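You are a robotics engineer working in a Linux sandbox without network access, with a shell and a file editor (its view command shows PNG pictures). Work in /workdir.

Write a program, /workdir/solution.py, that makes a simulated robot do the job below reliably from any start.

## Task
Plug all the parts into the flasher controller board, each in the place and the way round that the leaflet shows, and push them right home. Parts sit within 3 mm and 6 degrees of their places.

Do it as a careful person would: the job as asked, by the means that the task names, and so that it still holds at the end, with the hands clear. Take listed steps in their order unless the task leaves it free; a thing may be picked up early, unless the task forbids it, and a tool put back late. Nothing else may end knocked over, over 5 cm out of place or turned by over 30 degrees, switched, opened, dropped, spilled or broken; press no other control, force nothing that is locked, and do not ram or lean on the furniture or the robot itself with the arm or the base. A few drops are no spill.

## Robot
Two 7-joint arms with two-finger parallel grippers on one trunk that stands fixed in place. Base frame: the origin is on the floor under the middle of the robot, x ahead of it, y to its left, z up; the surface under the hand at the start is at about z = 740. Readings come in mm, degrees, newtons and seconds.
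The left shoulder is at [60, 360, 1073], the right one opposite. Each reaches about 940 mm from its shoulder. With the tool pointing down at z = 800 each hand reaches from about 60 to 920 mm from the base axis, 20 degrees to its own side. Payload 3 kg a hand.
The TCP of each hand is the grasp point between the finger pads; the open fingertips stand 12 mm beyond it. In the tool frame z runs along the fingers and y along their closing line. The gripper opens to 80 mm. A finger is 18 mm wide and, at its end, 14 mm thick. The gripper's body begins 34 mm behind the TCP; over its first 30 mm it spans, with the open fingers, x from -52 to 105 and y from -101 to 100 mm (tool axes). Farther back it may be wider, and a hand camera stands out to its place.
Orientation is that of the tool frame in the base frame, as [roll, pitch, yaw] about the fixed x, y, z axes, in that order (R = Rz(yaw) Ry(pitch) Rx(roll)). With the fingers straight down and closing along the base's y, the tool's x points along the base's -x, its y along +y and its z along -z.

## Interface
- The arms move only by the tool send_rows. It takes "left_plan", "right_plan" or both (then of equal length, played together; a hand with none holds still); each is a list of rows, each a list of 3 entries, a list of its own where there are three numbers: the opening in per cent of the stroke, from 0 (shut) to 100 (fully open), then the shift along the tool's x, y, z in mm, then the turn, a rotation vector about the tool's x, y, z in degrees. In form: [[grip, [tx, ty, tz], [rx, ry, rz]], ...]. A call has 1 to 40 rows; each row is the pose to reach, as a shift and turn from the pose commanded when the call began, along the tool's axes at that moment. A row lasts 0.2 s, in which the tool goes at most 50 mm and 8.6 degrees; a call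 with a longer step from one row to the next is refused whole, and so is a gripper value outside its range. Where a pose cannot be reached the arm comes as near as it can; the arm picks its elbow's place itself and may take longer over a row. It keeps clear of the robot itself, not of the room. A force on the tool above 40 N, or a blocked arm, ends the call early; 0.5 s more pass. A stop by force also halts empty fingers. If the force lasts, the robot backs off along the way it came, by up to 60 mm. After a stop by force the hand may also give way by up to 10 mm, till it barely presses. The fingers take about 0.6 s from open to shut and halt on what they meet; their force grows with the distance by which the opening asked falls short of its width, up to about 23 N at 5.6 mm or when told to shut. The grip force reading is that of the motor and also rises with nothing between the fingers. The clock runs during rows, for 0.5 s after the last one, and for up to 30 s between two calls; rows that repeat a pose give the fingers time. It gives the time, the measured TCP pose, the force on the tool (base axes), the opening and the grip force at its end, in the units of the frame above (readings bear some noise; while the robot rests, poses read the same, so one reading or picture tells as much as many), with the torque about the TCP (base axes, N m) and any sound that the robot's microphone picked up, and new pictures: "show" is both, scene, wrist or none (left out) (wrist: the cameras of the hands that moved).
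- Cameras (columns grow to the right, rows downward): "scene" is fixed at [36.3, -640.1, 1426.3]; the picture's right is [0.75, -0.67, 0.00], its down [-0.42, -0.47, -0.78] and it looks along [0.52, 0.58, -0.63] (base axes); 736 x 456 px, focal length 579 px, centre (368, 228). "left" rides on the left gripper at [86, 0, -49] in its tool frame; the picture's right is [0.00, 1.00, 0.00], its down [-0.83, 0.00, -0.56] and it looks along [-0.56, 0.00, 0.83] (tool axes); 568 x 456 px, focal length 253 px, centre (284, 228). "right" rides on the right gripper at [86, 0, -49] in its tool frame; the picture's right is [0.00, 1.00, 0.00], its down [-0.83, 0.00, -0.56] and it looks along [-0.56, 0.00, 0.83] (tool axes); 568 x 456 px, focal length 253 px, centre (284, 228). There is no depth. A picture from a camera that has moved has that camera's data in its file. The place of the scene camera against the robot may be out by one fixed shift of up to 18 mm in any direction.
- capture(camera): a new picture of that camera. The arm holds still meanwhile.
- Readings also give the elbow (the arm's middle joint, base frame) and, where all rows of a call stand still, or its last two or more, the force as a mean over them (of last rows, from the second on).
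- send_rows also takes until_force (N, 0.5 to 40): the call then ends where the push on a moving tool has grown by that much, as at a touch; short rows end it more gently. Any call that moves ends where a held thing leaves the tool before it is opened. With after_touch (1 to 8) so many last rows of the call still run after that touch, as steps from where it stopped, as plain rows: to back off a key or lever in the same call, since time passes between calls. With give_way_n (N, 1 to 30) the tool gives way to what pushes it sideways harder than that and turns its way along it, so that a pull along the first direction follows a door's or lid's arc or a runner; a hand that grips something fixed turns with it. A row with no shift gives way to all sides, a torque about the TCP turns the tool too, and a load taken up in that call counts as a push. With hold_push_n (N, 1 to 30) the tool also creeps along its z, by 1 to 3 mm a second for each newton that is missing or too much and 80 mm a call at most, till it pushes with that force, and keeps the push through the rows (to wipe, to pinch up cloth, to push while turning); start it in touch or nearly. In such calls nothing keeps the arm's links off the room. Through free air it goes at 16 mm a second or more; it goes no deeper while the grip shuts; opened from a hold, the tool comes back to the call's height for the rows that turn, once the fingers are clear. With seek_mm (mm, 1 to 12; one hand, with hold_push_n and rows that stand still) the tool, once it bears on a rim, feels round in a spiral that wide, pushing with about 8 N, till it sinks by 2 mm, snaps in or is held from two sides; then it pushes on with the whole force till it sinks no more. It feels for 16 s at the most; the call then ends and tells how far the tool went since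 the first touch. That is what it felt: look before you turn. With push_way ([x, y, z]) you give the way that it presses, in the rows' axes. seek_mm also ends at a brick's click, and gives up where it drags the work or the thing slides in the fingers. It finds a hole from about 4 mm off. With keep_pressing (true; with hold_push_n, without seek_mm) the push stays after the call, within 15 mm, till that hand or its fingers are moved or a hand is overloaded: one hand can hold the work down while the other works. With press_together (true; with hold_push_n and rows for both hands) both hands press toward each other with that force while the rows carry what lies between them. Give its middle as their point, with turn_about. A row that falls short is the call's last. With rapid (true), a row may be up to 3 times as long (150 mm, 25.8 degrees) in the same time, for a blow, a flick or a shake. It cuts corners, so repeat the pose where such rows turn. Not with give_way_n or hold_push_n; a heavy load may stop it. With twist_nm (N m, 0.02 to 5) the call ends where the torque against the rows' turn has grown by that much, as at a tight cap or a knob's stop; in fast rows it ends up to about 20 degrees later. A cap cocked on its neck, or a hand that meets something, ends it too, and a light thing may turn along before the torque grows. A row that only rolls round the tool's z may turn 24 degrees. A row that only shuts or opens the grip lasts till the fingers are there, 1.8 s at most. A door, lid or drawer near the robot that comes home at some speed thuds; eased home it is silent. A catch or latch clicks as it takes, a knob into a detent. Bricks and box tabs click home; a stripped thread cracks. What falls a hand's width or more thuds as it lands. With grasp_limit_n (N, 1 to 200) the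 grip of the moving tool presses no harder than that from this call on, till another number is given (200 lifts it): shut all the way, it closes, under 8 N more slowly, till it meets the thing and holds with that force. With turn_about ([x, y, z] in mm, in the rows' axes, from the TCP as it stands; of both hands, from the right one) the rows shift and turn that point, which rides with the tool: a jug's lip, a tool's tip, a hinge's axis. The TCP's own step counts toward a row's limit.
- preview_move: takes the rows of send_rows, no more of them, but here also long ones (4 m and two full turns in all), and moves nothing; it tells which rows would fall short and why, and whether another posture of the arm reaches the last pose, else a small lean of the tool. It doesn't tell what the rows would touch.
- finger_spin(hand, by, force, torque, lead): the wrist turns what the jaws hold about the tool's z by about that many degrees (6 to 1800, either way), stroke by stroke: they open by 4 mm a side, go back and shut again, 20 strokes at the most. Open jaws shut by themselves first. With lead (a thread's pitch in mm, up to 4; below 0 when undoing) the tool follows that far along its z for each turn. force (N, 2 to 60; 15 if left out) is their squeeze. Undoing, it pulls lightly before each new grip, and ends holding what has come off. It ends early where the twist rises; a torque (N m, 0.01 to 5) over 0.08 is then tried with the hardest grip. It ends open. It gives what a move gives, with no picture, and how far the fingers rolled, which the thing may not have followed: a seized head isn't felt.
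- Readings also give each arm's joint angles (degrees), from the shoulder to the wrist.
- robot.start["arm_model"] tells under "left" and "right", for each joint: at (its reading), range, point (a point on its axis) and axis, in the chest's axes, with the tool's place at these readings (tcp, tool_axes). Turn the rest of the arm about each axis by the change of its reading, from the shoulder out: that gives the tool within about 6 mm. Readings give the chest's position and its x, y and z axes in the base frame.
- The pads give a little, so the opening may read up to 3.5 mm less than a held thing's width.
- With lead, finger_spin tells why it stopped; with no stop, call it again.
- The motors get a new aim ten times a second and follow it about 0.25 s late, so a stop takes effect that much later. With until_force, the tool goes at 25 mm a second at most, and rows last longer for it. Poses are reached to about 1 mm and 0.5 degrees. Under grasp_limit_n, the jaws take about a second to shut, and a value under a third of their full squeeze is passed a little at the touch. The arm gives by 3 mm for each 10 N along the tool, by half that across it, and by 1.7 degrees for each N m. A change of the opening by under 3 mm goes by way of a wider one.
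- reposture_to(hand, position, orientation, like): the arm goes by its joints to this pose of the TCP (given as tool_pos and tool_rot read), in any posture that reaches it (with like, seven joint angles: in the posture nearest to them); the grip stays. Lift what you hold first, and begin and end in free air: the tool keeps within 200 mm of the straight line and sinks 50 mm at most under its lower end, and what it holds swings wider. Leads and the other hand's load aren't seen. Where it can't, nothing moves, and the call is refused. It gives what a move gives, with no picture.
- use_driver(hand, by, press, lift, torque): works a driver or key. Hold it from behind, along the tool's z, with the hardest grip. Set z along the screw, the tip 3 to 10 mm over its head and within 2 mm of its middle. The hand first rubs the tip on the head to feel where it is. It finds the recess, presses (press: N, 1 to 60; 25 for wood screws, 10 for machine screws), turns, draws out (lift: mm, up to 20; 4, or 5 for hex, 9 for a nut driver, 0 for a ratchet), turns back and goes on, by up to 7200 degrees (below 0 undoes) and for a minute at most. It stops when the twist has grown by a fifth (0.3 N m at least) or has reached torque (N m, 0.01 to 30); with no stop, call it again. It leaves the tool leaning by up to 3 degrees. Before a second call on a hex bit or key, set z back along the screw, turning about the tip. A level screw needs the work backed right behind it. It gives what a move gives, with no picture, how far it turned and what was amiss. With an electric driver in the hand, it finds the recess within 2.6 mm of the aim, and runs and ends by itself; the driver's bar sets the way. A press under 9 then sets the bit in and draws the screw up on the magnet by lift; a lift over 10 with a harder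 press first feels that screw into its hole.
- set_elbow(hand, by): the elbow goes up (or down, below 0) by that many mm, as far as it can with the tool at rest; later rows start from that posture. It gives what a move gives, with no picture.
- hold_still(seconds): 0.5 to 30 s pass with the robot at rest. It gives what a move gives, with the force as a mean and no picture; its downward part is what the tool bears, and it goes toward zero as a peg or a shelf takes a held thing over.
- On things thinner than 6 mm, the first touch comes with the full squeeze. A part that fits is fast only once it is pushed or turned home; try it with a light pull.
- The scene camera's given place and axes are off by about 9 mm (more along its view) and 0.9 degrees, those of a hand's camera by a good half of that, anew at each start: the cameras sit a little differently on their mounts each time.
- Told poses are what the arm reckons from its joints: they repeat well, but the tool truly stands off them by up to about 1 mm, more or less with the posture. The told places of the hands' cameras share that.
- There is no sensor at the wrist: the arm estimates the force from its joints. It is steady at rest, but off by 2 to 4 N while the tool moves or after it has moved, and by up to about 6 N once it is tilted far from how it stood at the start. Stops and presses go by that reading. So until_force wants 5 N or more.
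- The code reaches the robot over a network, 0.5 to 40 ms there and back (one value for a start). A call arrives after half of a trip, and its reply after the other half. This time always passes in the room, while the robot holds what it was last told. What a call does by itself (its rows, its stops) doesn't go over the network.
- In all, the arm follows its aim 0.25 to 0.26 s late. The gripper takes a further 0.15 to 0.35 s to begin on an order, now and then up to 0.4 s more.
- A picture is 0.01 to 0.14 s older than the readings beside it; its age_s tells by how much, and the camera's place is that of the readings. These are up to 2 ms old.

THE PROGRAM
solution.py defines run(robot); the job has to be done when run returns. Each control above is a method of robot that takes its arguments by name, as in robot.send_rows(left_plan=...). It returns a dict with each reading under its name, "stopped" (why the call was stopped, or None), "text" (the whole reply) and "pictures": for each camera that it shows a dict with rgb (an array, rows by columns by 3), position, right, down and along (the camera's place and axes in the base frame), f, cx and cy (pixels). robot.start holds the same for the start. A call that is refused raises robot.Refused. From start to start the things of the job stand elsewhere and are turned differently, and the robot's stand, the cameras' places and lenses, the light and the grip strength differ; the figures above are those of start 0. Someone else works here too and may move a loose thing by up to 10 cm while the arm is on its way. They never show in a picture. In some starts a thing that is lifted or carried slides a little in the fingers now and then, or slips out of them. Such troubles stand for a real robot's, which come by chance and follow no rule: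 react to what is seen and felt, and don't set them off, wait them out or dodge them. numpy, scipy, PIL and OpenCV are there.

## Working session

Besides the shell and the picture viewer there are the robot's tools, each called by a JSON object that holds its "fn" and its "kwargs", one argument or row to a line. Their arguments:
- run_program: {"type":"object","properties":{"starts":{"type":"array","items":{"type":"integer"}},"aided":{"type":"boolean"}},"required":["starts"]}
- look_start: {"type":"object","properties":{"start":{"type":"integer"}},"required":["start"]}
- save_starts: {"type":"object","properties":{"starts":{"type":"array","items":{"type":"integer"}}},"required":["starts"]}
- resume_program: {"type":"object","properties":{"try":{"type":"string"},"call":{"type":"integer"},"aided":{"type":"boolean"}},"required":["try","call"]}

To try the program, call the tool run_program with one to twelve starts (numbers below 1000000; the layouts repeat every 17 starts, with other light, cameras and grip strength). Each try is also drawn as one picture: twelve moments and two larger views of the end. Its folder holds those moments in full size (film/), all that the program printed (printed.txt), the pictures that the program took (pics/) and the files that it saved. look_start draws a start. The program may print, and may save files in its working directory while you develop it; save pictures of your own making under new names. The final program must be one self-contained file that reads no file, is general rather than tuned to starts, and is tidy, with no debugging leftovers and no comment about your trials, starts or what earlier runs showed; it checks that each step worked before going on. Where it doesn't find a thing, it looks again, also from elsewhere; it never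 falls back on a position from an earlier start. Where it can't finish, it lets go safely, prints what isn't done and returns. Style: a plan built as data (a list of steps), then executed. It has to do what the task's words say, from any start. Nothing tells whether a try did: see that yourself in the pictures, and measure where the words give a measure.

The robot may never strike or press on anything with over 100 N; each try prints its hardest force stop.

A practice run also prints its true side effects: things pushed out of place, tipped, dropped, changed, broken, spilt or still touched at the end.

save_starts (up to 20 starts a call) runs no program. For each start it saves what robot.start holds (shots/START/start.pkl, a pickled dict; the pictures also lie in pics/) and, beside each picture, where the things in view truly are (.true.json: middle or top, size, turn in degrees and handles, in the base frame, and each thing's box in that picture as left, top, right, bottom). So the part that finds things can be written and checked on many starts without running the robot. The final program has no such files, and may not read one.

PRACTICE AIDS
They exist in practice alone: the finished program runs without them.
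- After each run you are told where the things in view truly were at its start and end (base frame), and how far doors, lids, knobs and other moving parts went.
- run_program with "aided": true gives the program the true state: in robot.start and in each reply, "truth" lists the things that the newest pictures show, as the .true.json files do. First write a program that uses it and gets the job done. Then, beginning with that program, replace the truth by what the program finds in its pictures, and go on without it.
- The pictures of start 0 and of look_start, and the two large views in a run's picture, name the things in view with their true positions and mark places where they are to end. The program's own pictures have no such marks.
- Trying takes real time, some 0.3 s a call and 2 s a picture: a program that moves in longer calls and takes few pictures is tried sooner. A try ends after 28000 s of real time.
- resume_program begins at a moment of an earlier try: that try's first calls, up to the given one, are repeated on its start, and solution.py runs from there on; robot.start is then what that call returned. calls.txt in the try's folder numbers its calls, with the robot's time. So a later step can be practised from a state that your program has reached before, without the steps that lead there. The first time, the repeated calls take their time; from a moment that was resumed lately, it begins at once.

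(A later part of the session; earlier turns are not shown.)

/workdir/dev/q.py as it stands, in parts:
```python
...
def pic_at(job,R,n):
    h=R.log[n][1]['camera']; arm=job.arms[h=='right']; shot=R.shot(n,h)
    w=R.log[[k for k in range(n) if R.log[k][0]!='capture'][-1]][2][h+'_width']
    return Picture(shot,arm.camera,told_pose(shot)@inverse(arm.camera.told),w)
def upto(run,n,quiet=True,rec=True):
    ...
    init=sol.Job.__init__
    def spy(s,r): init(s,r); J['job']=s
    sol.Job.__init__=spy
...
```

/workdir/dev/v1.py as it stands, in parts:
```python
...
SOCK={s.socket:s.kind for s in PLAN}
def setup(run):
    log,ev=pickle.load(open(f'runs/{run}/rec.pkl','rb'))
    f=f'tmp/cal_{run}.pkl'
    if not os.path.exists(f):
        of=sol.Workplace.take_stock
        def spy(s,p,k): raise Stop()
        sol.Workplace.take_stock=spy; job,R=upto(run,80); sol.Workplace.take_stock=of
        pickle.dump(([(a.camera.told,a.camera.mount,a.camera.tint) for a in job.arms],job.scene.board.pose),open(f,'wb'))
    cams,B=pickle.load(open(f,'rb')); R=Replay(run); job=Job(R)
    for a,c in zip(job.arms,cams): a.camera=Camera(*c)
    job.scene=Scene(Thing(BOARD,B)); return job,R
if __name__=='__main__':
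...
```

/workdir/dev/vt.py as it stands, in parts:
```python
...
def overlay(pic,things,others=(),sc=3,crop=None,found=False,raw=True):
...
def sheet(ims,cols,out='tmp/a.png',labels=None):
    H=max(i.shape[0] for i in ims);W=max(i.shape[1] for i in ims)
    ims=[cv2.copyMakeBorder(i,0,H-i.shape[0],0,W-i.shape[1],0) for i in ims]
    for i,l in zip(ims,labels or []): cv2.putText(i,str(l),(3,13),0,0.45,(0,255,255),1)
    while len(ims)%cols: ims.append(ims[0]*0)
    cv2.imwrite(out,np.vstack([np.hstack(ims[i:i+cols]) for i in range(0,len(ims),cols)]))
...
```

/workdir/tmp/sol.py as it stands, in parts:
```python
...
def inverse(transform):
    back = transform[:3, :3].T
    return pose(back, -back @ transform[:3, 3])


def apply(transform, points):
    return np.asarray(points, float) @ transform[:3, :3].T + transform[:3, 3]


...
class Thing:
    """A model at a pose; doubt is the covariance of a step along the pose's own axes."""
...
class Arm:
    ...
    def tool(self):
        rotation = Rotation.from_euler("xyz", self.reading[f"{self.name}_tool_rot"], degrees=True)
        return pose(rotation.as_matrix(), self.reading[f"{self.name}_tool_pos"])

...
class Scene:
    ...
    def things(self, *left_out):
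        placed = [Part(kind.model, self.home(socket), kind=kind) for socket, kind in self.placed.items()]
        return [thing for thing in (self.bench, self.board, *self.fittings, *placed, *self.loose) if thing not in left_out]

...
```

{"fn": "run_program", "kwargs": {
  "starts": [2,3,4],
  "aided": true
}}

```text
start 2: the program ran to its end; ended at 1718 s after 824 calls; force stops 9, the hardest at 40 N; side effects: none; picture: runs/012_start2/film.png
truly, at the start (base frame, mm): relay middle [673.0, 93.0, 758.0], turned -74.0 degrees; red fuse middle [490.0, 374.0, 742.0], turned 179.0 degrees; green terminal plug middle [425.0, 281.0, 751.0], turned -39.0 degrees; relay middle [422.0, 44.0, 758.0], turned -85.0 degrees; yellow fuse middle [352.0, 8.0, 742.0], turned 38.0 degrees; green terminal plug middle [646.0, 217.0, 751.0], turned -79.0 degrees; relay middle [343.0, 137.0, 758.0], turned -111.0 degrees; blue fuse middle [649.0, 404.0, 742.0], turned 63.0 degrees; green terminal plug middle [568.0, -15.0, 751.0], turned -80.0 degrees; orange terminal plug middle [649.0, -193.0, 751.0], turned 3.0 degrees; timer card middle [575.0, -122.0, 769.0], turned -90.0 degrees; buzzer middle [643.0, 146.0, 752.0], turned -156.0 degrees; black knob middle [647.0, -28.0, 749.0], turned -58.0 degrees; parts holder middle [532.0, 316.0, 748.0], turned -87.0 degrees; parts holder middle [534.0, -99.0, 748.0], turned -90.0 degrees; yellow lead middle [473.0, -363.0, 742.0]
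truly, at the end (base frame, mm): relay middle [536.0, 210.0, 786.0], turned -90.0 degrees; red fuse middle [512.0, 228.0, 769.0], turned -4.0 degrees; green terminal plug middle [577.0, 126.0, 779.0], turned -90.0 degrees; relay middle [535.0, 169.0, 786.0], turned -90.0 degrees; yellow fuse middle [493.0, 168.0, 779.0], turned 90.0 degrees; green terminal plug middle [577.0, 210.0, 779.0], turned -90.0 degrees; relay middle [535.0, 126.0, 786.0], turned -90.0 degrees; blue fuse middle [493.0, 126.0, 779.0], turned 90.0 degrees; green terminal plug middle [577.0, 168.0, 780.0], turned -91.0 degrees; orange terminal plug middle [577.0, 32.0, 779.0], turned -90.0 degrees; timer card middle [535.0, 58.0, 789.0], turned -90.0 degrees; buzzer middle [495.0, 80.0, 780.0], turned -89.0 degrees; black knob middle [495.0, 28.0, 783.0], turned -56.0 degrees; blue plug middle [395.0, -484.0, 746.0], turned 100.0 degrees; blue plug middle [351.0, -484.0, 746.0], turned 97.0 degrees; yellow plug middle [451.0, -484.0, 746.0], turned 103.0 degrees



































































































































































































































































































































































































































































































































































































































































































































































































































































































































































































































































































































































































































































































































































































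






























































































































































































































































































































































































































































































































































































































































































































































































































































































































































































































































































































































































.

start 3: the program ran to its end; ended at 762 s after 396 calls; force stops 0; side effects: none; picture: runs/012_start3/film.png
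truly, at the start (base frame, mm): relay middle [572.0, 68.0, 748.0], turned 83.0 degrees; red fuse middle [836.0, -46.0, 742.0], turned -16.0 degrees; green terminal plug middle [486.0, 126.0, 751.0], turned 90.0 degrees; relay middle [894.0, 117.0, 758.0], turned -12.0 degrees; yellow fuse middle [808.0, -92.0, 742.0], turned -81.0 degrees; green terminal plug middle [568.0, -24.0, 751.0], turned 160.0 degrees; relay middle [552.0, -80.0, 758.0], turned -96.0 degrees; blue fuse middle [554.0, -134.0, 742.0], turned 62.0 degrees; green terminal plug middle [799.0, -342.0, 751.0], turned 98.0 degrees; orange terminal plug middle [706.0, -408.0, 751.0], turned 75.0 degrees; timer card middle [715.0, -303.0, 769.0], turned -86.0 degrees; buzzer middle [621.0, -409.0, 752.0], turned -123.0 degrees; black knob middle [498.0, -395.0, 749.0], turned -122.0 degrees; parts holder middle [672.0, -283.0, 748.0], turned -86.0 degrees; parts holder middle [683.0, 132.0, 748.0], turned -90.0 degrees; blue lead middle [523.0, -563.0, 742.0]
truly, at the end (base frame, mm): relay middle [686.0, 10.0, 786.0], turned -90.0 degrees; red fuse middle [836.0, -46.0, 742.0], turned -16.0 degrees; green terminal plug middle [727.0, -32.0, 780.0], turned -90.0 degrees; relay middle [685.0, -74.0, 786.0], turned -90.0 degrees; yellow fuse middle [643.0, -32.0, 779.0], turned 90.0 degrees; green terminal plug middle [727.0, 10.0, 779.0], turned -90.0 degrees; relay middle [685.0, -32.0, 786.0], turned -90.0 degrees; blue fuse middle [643.0, -74.0, 779.0], turned 90.0 degrees; green terminal plug middle [727.0, -74.0, 779.0], turned -90.0 degrees; orange terminal plug middle [727.0, -168.0, 779.0], turned -90.0 degrees; timer card middle [685.0, -142.0, 789.0], turned -89.0 degrees; buzzer middle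 [645.0, -120.0, 779.0], turned -89.0 degrees; black knob middle [645.0, -172.0, 783.0], turned -126.0 degrees; blue lead middle [523.0, -563.0, 742.0]; blue plug middle [501.0, -684.0, 746.0], turned 97.0 degrees; blue plug middle [545.0, -684.0, 746.0], turned 100.0 degrees











































































































































































































































































































































































































































































































































































































































































































































































































































































































































































































































































































































































































































































































































































































































































































































































































































































































































































































































































































































































































































































































































































































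






















































































































































































































































































































































































.

start 4: the program ran to its end; ended at 634 s after 312 calls; force stops 0; side effects: none; picture: runs/012_start4/film.png
truly, at the start (base frame, mm): relay middle [736.0, 175.0, 758.0], turned 56.0 degrees; red fuse middle [420.0, 192.0, 742.0], turned 5.0 degrees; green terminal plug middle [593.0, 362.0, 760.0], turned -89.0 degrees; relay middle [723.0, 357.0, 758.0], turned -176.0 degrees; yellow fuse middle [432.0, -52.0, 742.0], turned 60.0 degrees; green terminal plug middle [637.0, 317.0, 760.0], turned 1.0 degrees; relay middle [480.0, 137.0, 748.0], turned 91.0 degrees; blue fuse middle [454.0, 346.0, 742.0], turned 94.0 degrees; green terminal plug middle [717.0, -84.0, 751.0], turned -131.0 degrees; orange terminal plug middle [456.0, -118.0, 751.0], turned -170.0 degrees; timer card middle [656.0, -132.0, 769.0], turned -87.0 degrees; buzzer middle [715.0, 3.0, 752.0], turned 162.0 degrees; black knob middle [405.0, 77.0, 749.0], turned 93.0 degrees; parts holder middle [614.0, -111.0, 748.0], turned -87.0 degrees; parts holder middle [593.0, 339.0, 748.0], turned -89.0 degrees; leaflet middle [893.0, 43.0, 873.0], turned -83.0 degrees
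truly, at the end (base frame, mm): relay middle [585.0, 210.0, 786.0], turned -90.0 degrees; red fuse middle [420.0, 192.0, 742.0], turned 5.0 degrees; green terminal plug middle [627.0, 168.0, 779.0], turned -89.0 degrees; relay middle [585.0, 126.0, 786.0], turned -89.0 degrees; yellow fuse middle [543.0, 168.0, 779.0], turned 90.0 degrees; green terminal plug middle [627.0, 210.0, 779.0], turned -90.0 degrees; relay middle [585.0, 168.0, 786.0], turned -90.0 degrees; blue fuse middle [543.0, 126.0, 779.0], turned 90.0 degrees; green terminal plug middle [627.0, 126.0, 780.0], turned -90.0 degrees; orange terminal plug middle [627.0, 32.0, 780.0], turned -90.0 degrees; timer card middle [585.0, 58.0, 789.0], turned -90.0 degrees; buzzer middle [545.0, 80.0, 780.0], turned 90.0 degrees; black knob middle [545.0, 28.0, 783.0], turned 89.0 degrees; parts holder middle [613.0, -111.0, 748.0], turned -87.0 degrees; leaflet middle [893.0, 43.0, 873.0], turned -83.0 degrees; parts holder middle [593.0, 339.0, 748.0], turned -89.0 degrees






































































































































































































































































































































































































































































































































































































































































































































































































































































































































































































































































































































































































































































































































































































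



























































































































































































































































































































































































































































































































































































































































































































































































































































































































































































































































































































































































.
```

```bash
cd /workdir; sed -i "/print('\\\\n' \* 3000/d" dev/rec.py; tail -3 dev/rec.py; for k in 3 4; do echo == $k; grep -v '^$' runs/012_start$k/printed.txt | cut -c1-200; done
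```

```text
    except Exception: traceback.print_exc()
    finally:
        if 'replay' not in type(robot).__dict__: pickle.dump((_REC.log, _EVENTS), open('rec.pkl', 'wb'))
== 3
[30]   looked 13 missing [] last ('timer card', array([ 715., -303.,  769.]), np.float64(0.59))
[30] stock 13 0.99 0.89 0.89 0.87 0.85 0.84 0.82 0.82 0.82 0.80 0.80 0.77 0.59 []
[32] 12 V IN [ 705. -408.  752.] up 1.0 r>(75,30|-90,30 w14+9)
[34]   look [ 0.1 -0.8  0. ] merit 0.94 lead 3.7 calls 1
[41]   held [-0.9  0.1 -1. ] [-0.3 -0.  -0.2] sup 0.10
[45]   push True off [ 0.3 -0.3  0.4] snap
[48]   seat True [-0.3 -0.   0.2 -0.1 -0.3  0.2] merit 0.72 calls 1
[50] LAMP 1 [567. -23. 751.] up 1.0 r>(-20,-0|90,-1 w14+9)
[52]   look [ 0.9 -0.8 -0.2] merit 0.94 lead 3.8 calls 1
[58]   held [-1.7 -0.  -1.2] [-0.1 -0.   0.1] sup 0.14
[62]   push True off [ 0.1  1.2 -0.9] snap
[65]   seat True [ 0.4 -0.2  0.6 -0.3  0.8 -0.5] merit 0.75 calls 1
[67] LAMP 2 [486. 127. 752.] up 1.0 r>(-268,-0|-90,0 w14+9)
[69]   look [ 0.6 -2.4 -0.3] merit 0.94 lead 3.9 calls 1
[76]   held [-1.   0.3 -0.9] [-1.7 -0.8  0.7] sup 0.15
[80]   push True off [ 0.9 -0.2  0.1] snap
[83]   seat True [-0.6  0.2  0.5 -1.   0.2  0.6] merit 0.70 calls 1
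[85] LAMP 3 [ 799. -342.  752.] up 1.0 r>(8,-0|-180,0 w16+9)
[87]   look [ 0.1 -0.2 -0.2] merit 0.96 lead 5.0 calls 1
[94]   held [-1.  -0.  -0.2] [-0.3  1.   0.2] sup 0.08
[98]   push True off [-0.5 -0.3 -0.5] snap
[101]   seat True [-0.5  0.7  0.4 -0.3  1.6 -0.6] merit 0.69 calls 1
[104] TIMER [ 715. -303.  769.] up 1.0 r>(-262,-0|90,3 w5+9)
[109]   look [-0.1 -0.9 -1.1] merit 0.78 lead 2.9 calls 4
[115]   held [-1.6 -0.2 -0.4] [0.9 0.2 0.4] sup 0.46
[119]   push True off [ 0.3  0.5 -1.1] snap
[122]   seat True [ 0.2  0.5  0.9  0.8 -0.   0.5] merit 0.67 calls 1
[124] RELAY 1 [572.  70. 748.] up 0.0 l~(-186,52|0,-37 w23+9)
[127]   look [-0.6  0.4 -0.1] merit 0.74 lead 1.2 calls 1
[134]   held [ 0.2 -0.1  0.4] [-0.2  0.4 -0.1] sup 0.57
[140]   look [-0.1 -0.2 -0.2] merit 0.92 lead 3.8 calls 1
[142] RELAY 1 [535.  61. 758.] up 1.0 l>(-1,-0|-0,-1 w23+9)
[144]   look [ 0.1 -0.5 -0.3] merit 0.98 lead 4.0 calls 1
[150]   held [-0.3 -0.1 -0.2] [-0.3  0.1  0.2] sup 0.47
[154]   push False off [-1.1  1.4  2.8] 
[157]   held [-0.6 -0.2 -0.1] [ 0.6 -1.4 -0.2] sup 0.48
[161]   push True off [ 2.9 -0.2 -0.4] snap
[164]   seat True [-0.2  0.6  0.1 -1.7  0.8 -0.2] merit 0.88 calls 1
[166] RELAY 2 [551. -80. 758.] up 1.0 r>(84,-0|90,-0 w16+9)
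[168]   look [ 1.1 -1.1 -0.4] merit 1.02 lead 4.1 calls 1
[174]   held [-1.8  0.  -0.8] [-0.3 -1.9  0.2] sup 0.27
[178]   push True off [ 0.1  0.8 -0.8] snap
[181]   seat True [-0.6  0.2 -0.5  0.3  0.9  0.2] merit 0.81 calls 1
[183] RELAY 3 [894. 118. 759.] up 1.0 l>(-13,-30|-90,-30 w16+9)
[185]   look [-0.3  1.  -0.2] merit 0.95 lead 2.2 calls 1
[191]   held [-0.4 -0.1  0.2] [ 0.1 -0.2 -0.4] sup 0.53
[195]   push True off [ 1.8  0.8 -0.1] snap
[198]   seat True [ 1.1  0.3 -0.5 -1.8  1.3 -0.4] merit 0.83 calls 1
[200] RATE [ 497. -395.  749.] up 1.0 r>(14,-0|15,-0 w18+9)
[202]   look [-0.2 -0.4  0.1] merit 1.06 lead 0.0 calls 1
[208]   held [-0.6 -0.4 -1.2] [-1.2  0.7  0.1] sup 0.24
[212]   push True off [-0.3 -1.   0.8] snap
[215]   seat True [-0.6 -0.3  1.1 -0.3  0.8 -0. ] merit 0.98 calls 1
[217]   look [-0.8 -0.3 -0. ] merit 1.02 lead 0.0 calls 1
[222]   look [ 0.2 -0.9  0.1] merit 0.98 lead 0.0 calls 1
[225]   blades 56 True calls 10 [-123.0]
[227] BUZZER [ 619. -411.  752.] up 1.0 r>(-4,-0|30,0 w23+9)
[229]   look [0.6 1.3 0.3] merit 1.06 lead 0.0 calls 1
[235]   held [ 0.1  0.  -0.5] [ 0.1 -0.4 -0.1] sup 0.12
[239]   push True off [-0.3 -0.5  0.4] snap
[242]   seat True [-0.5  0.9  1.2  0.4  0.   0. ] merit 1.11 calls 1
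[244] FUSE 3 [ 553. -134.  742.] up 0.0 r~(-28,-0|-225,0 w19+9)
[246]   look [0.9 0.3 0.2] merit 0.90 lead 0.0 calls 1
[252]   held [-0.9  0.1  0.6] [-0.6 -0.8  0.5] sup 0.08
[258]   look [ 2.  -3.1  0.1] merit 0.88 lead 0.0 calls 1
[260] FUSE 3 [ 536. -101.  742.] up 0.0 r>(-225,42|-0,-46 w19+9)
[262]   look [-0.1 -0.   0.2] merit 0.94 lead 0.0 calls 1
blue fuse for FUSE 3: the fingers met something
[267] FUSE 3 [ 535. -101.  742.] up 0.0 r>(-225,42|-0,-45 w19+9)
[269]   look [ 0.3 -0.1  0.1] merit 0.96 lead 0.0 calls 1
[276]   held [-1.1 -0.  -1.2] [ 0.1 -1.6 -0.1] sup 0.20
[280]   push True off [-0.6 -0.2 -0.7] snap
[283]   seat True [ 0.3  0.1  0.2 -0.   0.   0. ] merit 0.72 calls 1
[285] FUSE 2 [808. -92. 742.] up 0.0 r~(-170,15|-225,15 w19+9)
[288]   look [ 0.6 -2.2  0.3] merit 0.96 lead 0.0 calls 1
[295]   held [-1.3 -0.2 -0.1] [-0.5 -0.8  0.1] sup 0.07
[301]   look [ 0.9 -2.3  0.1] merit 0.94 lead 0.0 calls 1
[303] FUSE 2 [534. -53. 742.] up 0.0 r>(-224,42|-0,-46 w19+9)
[305]   look [-0.1 -0.1  0.4] merit 0.94 lead 0.0 calls 1
yellow fuse for FUSE 2: the fingers met something
[310] FUSE 2 [534. -53. 743.] up 0.0 l>(-44,-27|-180,60 w19+9)
[312]   look [-0.9  3.6 -0. ] merit 0.82 lead 0.0 calls 1
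[318]   held [-0.  -0.   0.3] [-0.   0.6  0. ] sup 0.60
[322]   push True off [-0.1  0.5 -0.1] snap
[325]   seat True [-0.1  0.6  0.  -0.3 -0.  -0. ] merit 0.63 calls 1
[328] FUSE 1 NONE
[360]   looked 14 missing [] last ('red fuse', array([836., -45., 742.]), np.float64(0.88))
[360] stock 1 0.88 []
[362] FUSE 1 NONE
[394]   looked 14 missing [] last ('red fuse', array([836., -45., 742.]), np.float64(0.88))
[394] stock 1 0.88 []
[396] FUSE 1 NONE
Not done: red fuse into FUSE 1
.
== 4
[32]   looked 14 missing [] last ('timer card', array([ 657., -132.,  768.]), np.float64(0.6))
[32] stock 13 0.94 0.92 0.92 0.92 0.92 0.89 0.85 0.83 0.80 0.80 0.79 0.73 0.60 []
[34] 12 V IN [ 456. -118.  752.] up 1.0 r>(10,-0|90,-0 w14+9)
[36]   look [-0.   0.7 -0.1] merit 0.98 lead 3.8 calls 1
[42]   held [-0.3 -0.  -0.3] [-0.2  1.2  0. ] sup 0.14
[46]   push True off [ 0.1  0.6 -0. ] snap
[49]   seat True [ 0.7 -0.   0.5 -0.2  0.3 -0.3] merit 0.78 calls 1
[51] LAMP 1 [637. 317. 761.] up 1.0 l>(1,-0|-90,1 w14+9)
[53]   look [-0.3 -0.2 -0.2] merit 0.94 lead 3.9 calls 1
[59]   held [ 0.1 -0.1 -0.2] [ 0.4  1.  -0.1] sup 0.39
[63]   push True off [0.4 0.9 0.1] snap
[66]   seat True [-0.3 -0.1  0.3 -0.2 -0.1 -0.1] merit 0.74 calls 1
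[68] LAMP 2 [592. 362. 760.] up 1.0 l>(0,-0|-0,1 w16+9)
[70]   look [-0.3 -0.1  0.3] merit 0.93 lead 4.7 calls 1
[76]   held [ 0.1  0.1 -0.4] [-1.   0.8  0.3] sup 0.54
[80]   push True off [-0.5  0.2  0.1] snap
[83]   seat True [ 0.2 -0.2  0.3  1.2 -0.2  1. ] merit 0.70 calls 1
[85] LAMP 3 [717. -84. 751.] up 1.0 r>(48,-0|90,0 w14+9)
[87]   look [-1.  -0.7 -0.3] merit 0.96 lead 3.8 calls 1
[93]   held [-1.4 -0.1 -0.8] [-0.   0.2 -0. ] sup 0.18
[97]   push True off [-0.2  0.6 -0.3] snap
[100]   seat True [ 0.8  0.   0.9  0.8  0.  -0.2] merit 0.73 calls 1
[102] TIMER [ 657. -132.  768.] up 1.0 r>(-267,-0|90,-1 w5+9)
[104]   look [-1.3 -1.1  0.1] merit 0.65 lead 2.0 calls 1
[110]   held [-1.4 -0.4 -0.7] [ 1.5 -0.1  0.2] sup 0.23
[114]   push True off [0.3 0.5 0.4] snap
[117]   seat True [ 0.   0.2  0.5  0.4 -0.5  0.2] merit 0.69 calls 1
[119] RELAY 1 [479. 137. 747.] up 0.0 l~(-179,55|-90,-34 w23+9)
[122]   look [-0.5  0.4  0.1] merit 0.75 lead 1.4 calls 1
[128]   held [0.5 0.  0.3] [-0.   0.7  0.2] sup 0.30
[134]   look [ 0.2 -0.6  0.8] merit 1.01 lead 3.7 calls 1
[136] RELAY 1 [737. 175. 758.] up 1.0 l>(-33,-15|-180,-15 w23+9)
[138]   look [-0.1 -0.9 -0.4] merit 1.04 lead 3.6 calls 1
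[144]   held [ 0.8 -0.1 -1.1] [0.4 1.1 0. ] sup 0.49
[148]   push True off [-0.8  0.2  0.2] snap
[151]   seat True [-0.2 -0.4 -0.1  1.4  0.7  0.2] merit 0.67 calls 1
[154] RELAY 2 [438. 269. 759.] up 1.0 l>(-90,-0|-0,-0 w23+9)
[156]   look [-0.7 -0.2 -0.3] merit 1.09 lead 4.1 calls 1
[162]   held [ 0.5 -0.   0. ] [-0.3  1.  -0.2] sup 0.49
[166]   push True off [ 1.2  0.9 -0.2] snap
[169]   seat True [-0.3  0.9 -1.4 -0.8  0.5  0.5] merit 0.85 calls 1
[171] RELAY 3 [723. 357. 758.] up 1.0 l>(-86,-0|-0,-0 w23+9)
[173]   look [-0.4 -0.5  0.1] merit 1.08 lead 4.0 calls 1
[179]   held [ 0.  -0.1 -0.3] [-0.1 -0.9  0.2] sup 0.41
[183]   push True off [0.9 0.2 0.1] snap
[186]   seat True [-0.   1.  -1.2 -1.   0.5  0.4] merit 0.87 calls 1
[188] RATE [404.  77. 749.] up 1.0 l>(-28,-0|-30,1 w18+9)
[190]   look [0.5 0.8 0.5] merit 1.06 lead 0.0 calls 1
[196]   held [-0.1  0.3 -0.7] [ 1.1  0.7 -0. ] sup 0.46
[200]   push True off [0.2 0.9 0.7] snap
[203]   seat True [-0.5  0.2  1.1  0.3  0.6  0. ] merit 0.97 calls 1
[207]   look [-0.7 -1.6 -0. ] merit 0.89 lead 0.0 calls 1
[212]   look [-0.5  1.6  0.4] merit 1.02 lead 0.0 calls 1
[215]   blades 162 True calls 12 [162.0]
[217] BUZZER [713.   3. 752.] up 1.0 l>(12,-0|-60,-0 w23+9)
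[219]   look [1.6 1.  0.6] merit 1.06 lead 0.0 calls 1
[225]   held [ 0.6 -0.1 -0.1] [ 0.1  0.2 -0. ] sup 0.41
[229]   push True off [0.2 0.8 0.8] snap
[232]   seat True [ 0.7  0.3  1.2  0.3 -0.5 -0. ] merit 0.95 calls 1
[234] FUSE 3 [454. 346. 742.] up 0.0 l~(4,-0|-135,-0 w19+9)
[236]   look [ 0.4 -0.1  0.3] merit 0.83 lead 0.0 calls 1
[243]   held [-0.  -0.1 -0.2] [ 0.4 -0.3 -0.3] sup 0.16
[252]   look [ 0.2 -0.2  0.1] merit 0.75 lead 0.0 calls 4
[254] FUSE 3 [438. 270. 742.] up 0.0 l>(-135,48|-0,-39 w19+9)
[256]   look [-0.6 -0.1  0.1] merit 0.97 lead 0.0 calls 1
[263]   held [ 0.7 -0.1  0.3] [ 0.1  0.6 -0. ] sup 0.25
[267]   push True off [-0.4  0.4 -0.4] snap
[270]   seat True [-0.2  0.2  0.2  0.1  0.2  0.1] merit 0.67 calls 1
[272] FUSE 2 [432. -53. 742.] up 0.0 r~(-30,-0|-90,0 w19+9)
[274]   look [1.1 0.5 0.3] merit 0.89 lead 0.0 calls 1
[282]   held [ 1.  -0.3 -0.3] [-0.2 -0.1  0.5] sup 0.14
[288]   look [ 1.9 -0.9  0.3] merit 0.90 lead 0.0 calls 1
[290] FUSE 2 [457. -67. 742.] up 0.1 r>(-270,-27|-180,60 w19+9)
[292]   look [-2.6 -1.2  0.1] merit 0.82 lead 0.0 calls 1
[299]   held [-1.  -1.9 -0.4] [-0.1 -1.6  0.4] sup 0.16
[303]   push True off [-1.2  1.   0.4] snap
[306]   seat True [-0.2  0.   0.1  0.  -0.1 -0.1] merit 0.73 calls 1
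red fuse for FUSE 1: the right arm has no way there
red fuse for FUSE 1: the right arm has no way there
red fuse for FUSE 1: the right arm has no way there
red fuse for FUSE 1: the right arm has no way there
red fuse for FUSE 1: the right arm has no way there
red fuse for FUSE 1: the right arm has no way there
red fuse for FUSE 1: the right arm has no way there
red fuse for FUSE 1: the right arm has no way there
the right arm has no way there
the right arm was held up: out of reach
the right arm was held up: out of reach
Not done: red fuse into FUSE 1
.
```

```bash
cd /workdir && grep -v '^$' runs/012_start2/printed.txt | cut -c1-200 | tail -n +48; cat tmp/t12.out
```

```text
[201]   held [ 0.4 -0.2 -0.7] [1.5 0.8 0.6] sup 0.33
[205]   push True off [0.4 0.4 0.9] snap
[208]   seat True [-0.1  0.   0.2 -0.1 -0.   0.1] merit 0.67 calls 1
[210] RELAY 1 [673.  92. 759.] up 1.0 l>(16,-0|-0,1 w23+9)
[212]   look [ 0.7  0.4 -0.4] merit 1.04 lead 4.0 calls 1
[218]   held [ 0.1 -0.1 -0.9] [-0.3 -0.7 -0.2] sup 0.46
[222]   push False off [0.4 1.3 1. ] 
[225]   held [-0.  -0.1 -0.2] [ 0.4  0.4 -0.1] sup 0.48
[229]   push True off [ 2.4 -0.2 -0.5] snap
[232]   seat True [-0.2  0.5  0.3 -1.6  1.4 -0.1] merit 0.89 calls 1
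[234] RELAY 2 [422.  44. 759.] up 1.0 l>(-86,-0|-90,-0 w16+9)
[236]   look [ 0.4 -0.1 -0.5] merit 1.08 lead 3.9 calls 1
[242]   held [-0.2 -0.2 -0.6] [ 0.5  0.  -0.3] sup 0.59
[246]   push True off [-0.4  0.6 -0.7] snap
[249]   seat True [ 0.5 -0.  -0.5  0.6 -1.3 -1. ] merit 0.80 calls 1
[251] RELAY 3 [344. 138. 759.] up 1.0 l>(-22,15|-0,15 w23+9)
[253]   look [ 0.4 -0.8 -0.6] merit 1.05 lead 4.1 calls 1
[259]   held [-0.1 -0.   0. ] [-0.4  0.9  0. ] sup 0.34
[263]   push False off [ 4.  -0.5  1.1] 
[266]   held [ 0.9 -0.  -0.4] [-0.   1.3  0. ] sup 0.31
[270]   push True off [ 1.8  1.  -0.5] snap
[273]   seat True [-0.9  0.6 -0.3 -1.3  1.   0.4] merit 0.84 calls 1
[275] RATE [647. -28. 749.] up 1.0 l>(-11,-0|-15,-0 w18+9)
[277]   look [-0.   0.   0.2] merit 1.09 lead 0.0 calls 1
[283]   held [ 0.4  0.2 -0.9] [ 0.8  0.3 -0. ] sup 0.57
[287]   push True off [-0.4  0.7  0.8] snap
[290]   seat True [-0.5  0.2  0.9  0.6  1.   0. ] merit 0.99 calls 1
[293]   look [-0.1 -0.4  0.3] merit 0.99 lead 0.0 calls 1
[296]   blades 8 True calls 6 [-156.0]
[298] BUZZER [643. 145. 753.] up 1.0 l>(-37,-0|45,0 w23+9)
[300]   look [-0.5  0.9  0.4] merit 1.04 lead 0.0 calls 1
[306]   held [ 0.3 -0.  -0.5] [-0.1 -0.1  0. ] sup 0.47
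[310]   push False off [-0.7  0.8  8.2] 
[313]   held [ 0.5  0.  -0.4] [-0.1  3.8  0.1] sup 0.49
[317]   push False off [3.1 3.8 6.5] 
[320]   held [ 0.8  0.1 -0.7] [ 0.3 10.1 -0. ] sup 0.22
[324]   push True off [-4.  -1.  -0.2] snap
[333]   seat False [-1.1  4.4  0.2 -0.1 -0.5 -0. ] merit 0.97 calls 7
buzzer for BUZZER: it doesn't sit right
[333]   blades 0 False calls 0 [-57.0]
[335] BUZZER [490.  79. 781.] up 1.0 l~(0,-0|0,-0 w23+9)
[337]   look [-0.3  0.   0.5] merit 1.07 lead 0.0 calls 1
[343]   held [-1.4 -0.   2.3] [-0.  -0.6  0.1] sup 0.32
[349]   look [ 0.2 -0.3  0.6] merit 1.11 lead 0.0 calls 1
[352]   look [-0.4 -0.5  0. ] merit 1.07 lead 0.0 calls 1
[358]   look [ 0.3  1.6 -0.2] merit 0.80 lead 0.0 calls 1
[363]   look [ 0.6 -0.5 -0.2] merit 0.78 lead 0.0 calls 1
[366]   blades 120 True calls 17 [-59.0]
[368] BUZZER [374.  94. 753.] up 1.0 l>(-30,-0|-60,-0 w23+9)
[370]   look [-0.4 -0.1  0.5] merit 1.08 lead 0.0 calls 1
[376]   held [ 0.1 -0.1 -0.4] [ 0.  -0.3 -0.2] sup 0.33
[380]   push True off [0.5 0.4 0.1] snap
[383]   seat True [0.7 0.4 1.  0.8 0.  0. ] merit 0.92 calls 1
[385] FUSE 3 [649. 404. 742.] up 0.0 l~(-28,-0|-270,0 w19+9)
[387]   look [-0.1  0.2  0.2] merit 0.94 lead 0.0 calls 1
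[394]   held [-0.1 -0.2 -0.3] [ 0.2 -0.4 -0.3] sup 0.15
[400]   look [ 0.1 -0.3  0.1] merit 0.86 lead 0.0 calls 1
[402] FUSE 3 [391. 285. 742.] up 0.0 l>(-90,-27|-180,60 w19+9)
[404]   look [-0.  -0.1  0.3] merit 0.79 lead 0.0 calls 1
[411]   held [ 0.5  0.2 -0.3] [ 0.5  0.9 -0.3] sup 0.24
[415]   push True off [-0.5  0.  -2.8] snap
[418]   seat True [ 0.2  0.5  0.1 -0.3  0.1  0.5] merit 0.66 calls 1
[421] FUSE 2 [351.   8. 742.] up 0.0 l~(-52,30|0,30 w19+9)
[423]   look [ 1.   0.1 -0.1] merit 0.89 lead 0.0 calls 1
[430]   held [ 0.2 -0.1 -0.5] [ 0.2 -1.9  0. ] sup 0.38
[436]   look [ 0.2  0.3 -0.1] merit 0.87 lead 0.0 calls 1
[438] FUSE 2 [375. 110. 742.] up 0.0 l~(-1,-0|0,0 w19+9)
[440]   look [0.  0.1 0.3] merit 0.88 lead 0.0 calls 1
[447]   held [-0.  -0.1 -0.1] [-0.1 -1.3  0. ] sup 0.30
[453]   look [-0.3 -0.2  0.2] merit 0.88 lead 0.0 calls 1
[455] FUSE 2 [374. 142. 743.] up 0.0 l~(-0,-0|-90,1 w19+9)
[457]   look [-0.  -0.2  0.1] merit 0.88 lead 0.0 calls 1
[463]   held [ 0.   0.  -0.1] [-0.1 -0.9  0. ] sup 0.18
[469]   look [-0.1 -0.1  0.1] merit 0.91 lead 0.0 calls 1
yellow fuse for FUSE 2: the left arm has no way there
[472] FUSE 2 [390. 318. 743.] up 0.0 r>(-91,45|-0,-43 w19+9)
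[474]   look [-1.5  1.1  0.4] merit 0.95 lead 0.0 calls 1
yellow fuse for FUSE 2: the fingers met something
[479] FUSE 2 [388. 319. 743.] up 0.0 r>(-90,45|-0,-43 w19+9)
[481]   look [ 0.2 -0.2  0.1] merit 0.96 lead 0.0 calls 1
yellow fuse for FUSE 2: the fingers met something
[486] FUSE 2 [388. 319. 743.] up 0.0 r>(-90,45|-0,-42 w19+9)
[488]   look [ 0.  -0.1  0.4] merit 0.95 lead 0.0 calls 1
yellow fuse for FUSE 2: the fingers met something
[493] FUSE 2 [388. 319. 743.] up 0.0 r>(-90,45|-0,-42 w19+9)
[495]   look [0.  0.2 0.3] merit 0.95 lead 0.0 calls 1
[501]   held [ 0.3 -0.2  0.2] [ 0.5  0.2 -0.2] sup 0.48
[505]   push True off [-1.1  0.1 -1.8] snap
[508]   seat True [ 0.3  0.2  0.2 -0.1 -0.  -0. ] merit 0.87 calls 1
[510] FUSE 1 [490. 374. 743.] up 0.0 l>(-92,-27|-180,61 w19+9)
[512]   look [-0.1  0.   0.2] merit 0.87 lead 0.0 calls 1
[519]   held [ 8.9 -0.1 -4.4] [ 0.7  9.2 -0.4] sup 0.07
[523]   push False off [-3.7 -0.1  0.8] 
[526]   held [-3.6 -0.   1.7] [-0.5 -3.5  0.3] sup 0.50
[530]   push False off [-8.4 -2.  -4.4] 
[533]   held [-3.6  0.1  2.2] [-0.4 -1.3  0.2] sup 0.02
[537]   push False off [-0.9  0.8 -2.3] 
[540]   held [ 0.1  0.1 -0. ] [-0.  -0.3 -0. ] sup 0.57
[544]   push False off [-0.7 -0.  -2.2] 
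red fuse for FUSE 1: it doesn't go in
[548]   held [-0.1 -0.  -0. ] [-0.  -0.1  0.1] sup 0.11
[554]   look [-0.5  1.2  0.5] merit 0.86 lead 0.0 calls 1
[557] FUSE 1 [489. 376. 743.] up 0.0 l>(-91,-27|-180,63 w19+9)
[559]   look [ 0.1  0.7 -0.2] merit 0.84 lead 0.0 calls 1
red fuse for FUSE 1: the fingers met something
[564] FUSE 1 [489. 376. 743.] up 0.0 l>(-92,-27|-180,63 w19+9)
[566]   look [ 0.1  0.2 -0.2] merit 0.85 lead 0.0 calls 1
[573]   held [ 5.5  0.4 -2.9] [-0.7  6.4  0.4] sup 0.69
[577]   push True off [-2.6  0.1  3.1] snap
[585]   seat False [ 0.4  0.3  7.8 -0.3  1.1 -0.3] merit 0.91 calls 6
red fuse for FUSE 1: the left arm was held up: out of reach
[591] FUSE 1 NONE
[625]   looked 14 missing [] last ('red fuse', array([493., 209., 784.]), np.float64(0.62))
[625] stock 1 0.62 []
[627] FUSE 1 [493. 209. 784.] up 0.1 l>(-90,-36|90,51 w5+9)
[629]   look [0.3 0.5 0.1] merit 0.62 lead 0.0 calls 1
[636]   held [-0.6  0.3 -1.2] [-0.1 -0.6  0. ] sup 0.26
[640]   push False off [-1.9  3.8 -0.6] 
[643]   held [ 3.1 -0.1  1.8] [ 0.7  9.8 -0.4] sup 0.15
[647]   push False off [ 1.5 13.5 -9.8] 
[650]   held [ 5.8  0.  -0.9] [ 0.1 -7.5 -0. ] sup 0.44
[654]   push False off [2.2 1.7 4.1] 
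[657]   held [ 2.9 -0.1 -2.5] [ 0.1 -0.6 -0.1] sup 0.38
[661]   push False off [3.1 4.7 4.6] 
red fuse for FUSE 1: it doesn't go in
[666]   held [-0.4  0.2  0.2] [-0.1 -0.7  0.2] sup 0.32
[675]   look [-0.9  0.1  1.4] merit 0.63 lead 0.0 calls 4
[677] FUSE 1 [493. 210. 785.] up 0.0 l>(89,58|-90,-29 w4+9)
[684]   look [1.2 1.4 0.1] merit 0.63 lead 0.0 calls 6
[691]   held [0.1 0.7 0.2] [-0.4 -0.1  0.2] sup 0.14
[695]   push False off [ 0.9 -0.7  1. ] 
[698]   held [-0.1  0.7 -0.3] [-0.7 -0.   0.3] sup 0.22
[702]   push False off [1.5 2.  1.4] 
[705]   held [ 0.1  0.2 -0.1] [-0.2  0.1  0.1] sup 0.16
[709]   push False off [2.4 2.3 1.3] 
[712]   held [-0.1 -0.   0. ] [ 0.2 -0.  -0.1] sup 0.17
[716]   push False off [ 0.2 -0.7  1.3] 
red fuse for FUSE 1: it doesn't go in
[721]   held [ 0.2  0.1 -0.3] [ 0.1  0.  -0.1] sup 0.07
[730]   look [ 2.8 -0.9  0.2] merit 0.63 lead 0.0 calls 4
[732] FUSE 1 [497. 210. 786.] up 0.0 l>(-263,45|-90,-42 w5+9)
[739]   look [-0.2  0.   0.3] merit 0.54 lead 0.0 calls 6
[746]   held [-0.3  0.1  0.1] [-0.1 -0.7  0.1] sup 0.06
[750]   push False off [-2.6 -3.   0.1] 
[753]   held [-0.6 -0.6  0.1] [ 0.1 -3.  -0.2] sup 0.11
[757]   push False off [-2.5  2.4 -0.1] 
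[760]   held [-0.8  0.8  0.1] [-0.4 -2.5  0.4] sup 0.10
[764]   push False off [ 0.9  2.7 -0. ] 
[767]   held [0.4 0.2 0.1] [ 0.  -0.  -0.1] sup 0.19
[771]   push False off [-3.4 -0.6 -0.4] 
red fuse for FUSE 1: it doesn't go in
[776]   held [ 0.3  1.1 -0.2] [-1.   0.2  0.6] sup 0.22
[788]   looked 3 missing [] last ('red fuse', array([513., 228., 769.]), np.float64(0.98))
[790] FUSE 1 NONE
[822]   looked 14 missing [] last ('red fuse', array([513., 228., 770.]), np.float64(0.99))
[822] stock 1 0.99 []
[824] FUSE 1 NONE
Not done: red fuse into FUSE 1
.
0:
   blue fuse r~(-223,-0|-0,0 w19+9 17) r~(-180,-0|0,-0 w19+9 18) r~(-180,-0|0,-0 w19+9 18) 32s
   total 42s
1:
   green plug r~(-171,15|-0,15 w16+9 20) l>(-0,-0|0,0 w16+9 21) 1s
   total 8s
2:
   total 21s
3:
   relay r~(-6,-30|-270,60 w23+9 18) l>(-90,-0|0,0 w23+9 21) 1s
   red fuse[836. -45. 742.] NONE 1s
   total 6s
4:
   relay r~(1,-27|-225,63 w23+9 18) l>(-45,-0|0,0 w23+9 21) 1s
   total 19s
5: relay unseen;
   blue fuse l~(34,-0|-0,-0 w19+9 18) l~(0,-0|0,-0 w19+9 18) l~(0,-0|0,-0 w19+9 18) 5s
   total 37s
6:
   green plug l~(-91,-0|-5,-0 w22+9 19) l>(-45,-0|0,0 w16+9 21) 8s
   knob[339.  59. 749.] NONE 45s
   blue fuse l~(-4,-0|0,-0 w19+9 18) l~(0,-0|0,-0 w19+9 18) l~(0,-0|0,-0 w19+9 18) 161s
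   yellow fuse l~(-74,-0|0,-0 w19+9 18) l~(-180,-0|0,-0 w19+9 17) l~(-0,-0|-0,-0 w19+9 18) 42s
   total 266s
7:
   green plug[782.  60. 751.] NONE 9s
   green plug l~(-32,-30|-270,60 w14+9 15) l>(-90,30|-270,30 w14+9 19) 2s
   green plug r~(-9,-15|45,-15 w14+9 20) r>(45,-0|-90,-0 w14+9 21) 2s
   total 33s
8: timer card unseen;
   knob[337. -15. 749.] NONE 159s
   blue fuse l~(15,-0|80,0 w22+9 17) l~(-0,-0|-0,-0 w19+9 18) l~(-0,-0|-0,-0 w19+9 18) 31s
   total 212s
9:
   green plug l~(-92,-0|-45,-0 w14+9 21) l~(-225,-33|0,57 w14+9 15) l>(-90,-0|-0,0 w16+9 21) 6s
   total 16s
10:
   green plug l~(-94,-0|-60,0 w24+9 18) l~(-90,-30|90,60 w16+9 15) l>(-90,-0|0,0 w16+9 21) 7s
   total 11s
11:
   green plug l~(-9,-0|-135,0 w16+9 21) l>(-135,45|-0,-45 w16+9 12) 2s
   green plug r~(-89,-0|0,0 w14+9 21) r>(90,-0|-0,-0 w16+9 20) 4s
   yellow fuse[805. -32. 743.] NONE 1s
   total 11s
12:
   total 9s
13:
   knob[307.  95. 749.] NONE 39s
   blue fuse l~(15,15|-0,15 w19+9 17) r~(-0,-0|45,-0 w19+9 17) r>(45,-30|-180,58 w19+9 13) 12s
   yellow fuse l~(21,30|-0,30 w19+9 16) l~(0,15|-0,15 w19+9 17) l~(0,15|-0,15 w19+9 17) 23s
   red fuse l~(25,30|0,30 w19+9 15) l~(-0,15|0,15 w19+9 17) l~(-0,15|0,15 w19+9 17) 32s
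   total 109s
14:
   green plug l~(-6,-0|-90,0 w16+9 21) r~(90,-30|-225,60 w16+9 15) l>(45,-0|-90,-0 w14+9 21) 5s
   total 10s
15:
   total 7s
16:
   total 5s
```

```bash
cd /workdir && cat > dev/h1.py <<'EOF'
# in-hand pictures: prior (magenta) and the truth
from v1 import *
def cases(run):
    job,R=setup(run)
    for n,tag,d in R.events:
        if tag=='carried':
            p=pic_at(job,R,n); kind=KIND[d['kind']]
            T=[t for t in R.log[n][2].get('truth') or [] if NAME.get(t['name'],t['name'])==kind.name and np.linalg.norm(np.array(t['centre'])-p.tool[:3,3])<40]
            job.scene.placed={e[2]['socket']:SOCK[e[2]['socket']] for e in R.events if e[1]=='choose' and e[0]<n and e[2]['socket']!=[f for f in R.events if f[1]=='choose' and f[0]<n][-1][2]['socket']}
            yield n,job,p,kind,d,T[0] if T else None
if __name__=='__main__':
    ims=[];labs=[]; want=[int(a) for a in sys.argv[2:]]
    for n,job,p,kind,d,t in cases(sys.argv[1]):
        c=kind.model.centre
        print(n,kind.name,'prior',apply(d['before'],c).round(1),'fit',apply(d['held'],c).round(1),'true',t and apply(inverse(p.tool),t['centre']).round(1),t and (t['yaw'],t['tilt']))
        if n in want:
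            for w in ('before','held'):
                ims.append(overlay(p,[Thing(kind.model,p.tool@d[w])],job.scene.things(),sc=2,crop=(214,200,354,400))); labs.append(f'{n} {w}')
    sheet(ims,4,labels=labs)
EOF
timeout 580 python3 dev/h1.py 012_start2 218 263 519 526 533 573 2>&1 | tail -42
```

```text
Traceback (most recent call last):
  File "/workdir/dev/h1.py", line 13, in <module>
    for n,job,p,kind,d,t in cases(sys.argv[1]):
                            ~~~~~^^^^^^^^^^^^^
  File "/workdir/dev/h1.py", line 4, in cases
    job,R=setup(run)
          ~~~~~^^^^^
  File "/workdir/dev/v1.py", line 11, in setup
    sol.Workplace.take_stock=spy; job,R=upto(run,80); sol.Workplace.take_stock=of
                                        ~~~~^^^^^^^^
  File "/workdir/dev/q.py", line 26, in upto
    try: sol.run(R)
         ~~~~~~~^^^
  File "/workdir/tmp/sol.py", line 2043, in run
    job = Job(robot, PLAN)
TypeError: upto.<locals>.spy() takes 2 positional arguments but 3 were given
```

```bash
cd /workdir && sed -i "s/def spy(s,r): init(s,r)/def spy(s,*a): init(s,*a)/" dev/q.py && sed -i "s/def spy(s,p,k): raise Stop()/def spy(s,p): raise Stop()/; s/job=Job(R)/job=Job(R,PLAN)/; s/Scene(Thing(BOARD,B))/Scene(Thing(BOARD,B),{})/" dev/v1.py && timeout 580 python3 dev/h1.py 012_start2 218 263 519 526 533 573 2>&1 | tail -62 | head -48
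```

```text
53 orange plug prior [4.1 0.  8. ] fit [3.8 0.1 7.6] true [4.1 0.3 7.9] (-135.0, 90)
69 orange plug prior [ 3.3 -0.   7.6] fit [2.9 0.3 6.5] true [3.3 0.6 7.1] (-136.0, 90)
85 orange plug prior [-4.  -0.   7.8] fit [-2.4  0.1  6.7] true [-0.7  1.   7.5] (-135.0, 91)
101 orange plug prior [ 8.8 -0.   5.2] fit [8.1 0.4 4.8] true [9.  0.1 5.7] (-135.0, 90)
117 orange plug prior [ 0.8  0.  17. ] fit [ 1.2  0.1 16. ] true [ 2.7  0.3 16.6] (-135.0, 0)
133 orange plug prior [ 0.7  0.1 12. ] fit [ 1.3  0.2 11.1] true [ 1.9 -0.2 12.1] (-90.0, 0)
150 green plug prior [ 0.8  0.  11.4] fit [ 0.9 -0.1 11.1] true [ 0.9  0.4 11.5] (-90.0, 1)
167 green plug prior [ 2.8 -0.1 13.9] fit [ 2.8 -0.2 13.5] true [ 3.5 -0.3 14.2] (-90.0, 0)
184 green plug prior [ 0.  -0.1 12.4] fit [ 0.2 -0.2 11.9] true [ 0.7 -0.2 12.6] (-90.0, 1)
201 timer card prior [ 2.4  0.  14. ] fit [ 2.8 -0.2 13.2] true [ 3.1  0.  14.5] (-90.0, 1)
218 relay prior [-0.2 -0.  17.8] fit [-0.1 -0.1 17. ] true [ 0.7 -0.1 16.8] (-90.0, 0)
225 relay prior [-0.1 -0.1 17. ] fit [-0.2 -0.2 16.8] true [ 0.2  0.1 17.2] (-90.0, 1)
242 relay prior [-0.4 -0.  20.6] fit [-0.6 -0.2 20. ] true [-0.4  0.1 20. ] (-90.0, 1)
259 relay prior [-2.   0.  18.9] fit [-2.1 -0.  19. ] true [-1.   0.2 19. ] (-90.0, 0)
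266 relay prior [-2.1 -0.  19. ] fit [-1.2 -0.1 18.5] true [-0.1  0.  18.7] (-90.0, 2)
283 knob prior [0.3 0.  7.6] fit [0.7 0.2 6.7] true [0.5 0.7 7.6] (-60.0, 2)
306 buzzer prior [ 0.   0.  11.3] fit [ 0.3 -0.  10.7] true [-0.2  0.  11.6] (-74.0, 0)
313 buzzer prior [ 0.3 -0.  10.7] fit [ 0.9 -0.  10.3] true [ 0.6 -0.1 11. ] (-71.0, 5)
320 buzzer prior [ 0.9 -0.  10.3] fit [1.7 0.1 9.6] true [ 2.2  0.1 10.6] (-68.0, 12)
343 buzzer prior [0.9 0.  5.1] fit [-0.6 -0.   7.5] true [-0.7 -0.2  8. ] (-59.0, 0)
376 buzzer prior [ 0.1  0.  11.6] fit [ 0.2 -0.1 11.1] true [-0.7  0.2 12.1] (-88.0, 0)
394 blue fuse prior [ 3.8 -0.   9.9] fit [ 3.7 -0.2  9.6] true [4.3 0.2 9.8] (-179.0, 89)
411 blue fuse prior [-4.5 -0.  16. ] fit [-4.   0.2 15.7] true [-3.7 -0.2 15.6] (90.0, 0)
430 yellow fuse prior [-4.2 -0.  12.2] fit [-4.  -0.1 11.7] true [-3.5 -0.2 12. ] (90.0, 88)
447 yellow fuse prior [ 3.7 -0.   9.9] fit [ 3.6 -0.1  9.7] true [ 4.9 -0.3 10. ] (91.0, 89)
463 yellow fuse prior [4.  0.  9.7] fit [4.  0.  9.6] true [ 3.8 -0.  10.1] (-1.0, 88)
501 yellow fuse prior [-2.7 -0.  14.7] fit [-2.4 -0.2 15. ] true [-2.7 -0.3 15.3] (90.0, 1)
519 red fuse prior [-3.9  0.  15.8] fit [ 5.1 -0.1 11.4] true [-3.2  0.6 15.5] (90.0, 1)
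526 red fuse prior [ 5.1 -0.1 11.4] fit [ 1.5 -0.1 13.1] true [-2.2 -0.2 12. ] (89.0, 25)
533 red fuse prior [ 1.5 -0.1 13.1] fit [-2.1  0.  15.4] true [-1.3  0.4  9.9] (90.0, 32)
540 red fuse prior [-2.1  0.  15.4] fit [-2.   0.1 15.3] true [-1.3 -0.1  9.5] (90.0, 31)
548 red fuse prior [-2.   0.1 15.3] fit [-2.1  0.1 15.3] true [-1.9  0.4  9.6] (179.0, 119)
573 red fuse prior [-3.9  0.  15.7] fit [ 1.6  0.4 12.8] true [-4.3  0.3 16. ] (90.0, 2)
636 red fuse prior [-4.2  0.  15.2] fit [-4.8  0.3 14. ] true [ 0.6  0.7 18.6] (-98.0, 86)
643 red fuse prior [-4.8  0.3 14. ] fit [-1.7  0.1 15.8] true [ 9.2  0.2 14.6] (90.0, 130)
650 red fuse prior [-1.7  0.1 15.8] fit [ 4.   0.1 14.9] true [13.7  0.6  7.8] (89.0, 163)
657 red fuse prior [ 4.   0.1 14.9] fit [ 7.   0.  12.4] true [13.4  0.3  8. ] (89.0, 171)
666 red fuse prior [ 7.   0.  12.4] fit [ 6.5  0.2 12.7] true [13.4 -0.3  7.8] (110.0, 84)
691 red fuse prior [-0.6  0.  12.9] fit [-0.5  0.7 13.1] true [-3.7  0.1  7.9] (90.0, 176)
698 red fuse prior [-0.5  0.7 13.1] fit [-0.6  1.4 12.7] true [-4.2 -0.2  7.9] (90.0, 176)
705 red fuse prior [-0.6  1.4 12.7] fit [-0.5  1.7 12.6] true [-4.2  0.6  8.2] (90.0, 176)
712 red fuse prior [-0.5  1.7 12.6] fit [-0.6  1.7 12.6] true [-3.9 -0.2  7.5] (90.0, 176)
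721 red fuse prior [-0.6  1.7 12.6] fit [-0.4  1.8 12.3] true [-3.4  0.5  7.4] (130.0, 88)
746 red fuse prior [ 5.2  0.  15.8] fit [ 4.9  0.1 15.9] true [ 0.8  0.5 12.4] (90.0, 175)
753 red fuse prior [ 4.9  0.1 15.9] fit [ 4.3 -0.5 15.9] true [-0.1  0.  11.4] (90.0, 179)
760 red fuse prior [ 4.3 -0.5 15.9] fit [ 3.6  0.3 16. ] true [-0.4  0.2 11.3] (89.0, 180)
767 red fuse prior [ 3.6  0.3 16. ] fit [ 3.9  0.5 16.1] true [-0.   0.2 11.4] (90.0, 179)
776 red fuse prior [ 3.9  0.5 16.1] fit [ 4.3  1.6 15.9] true [ 0.4  0.2 11.1] (-121.0, 92)
```

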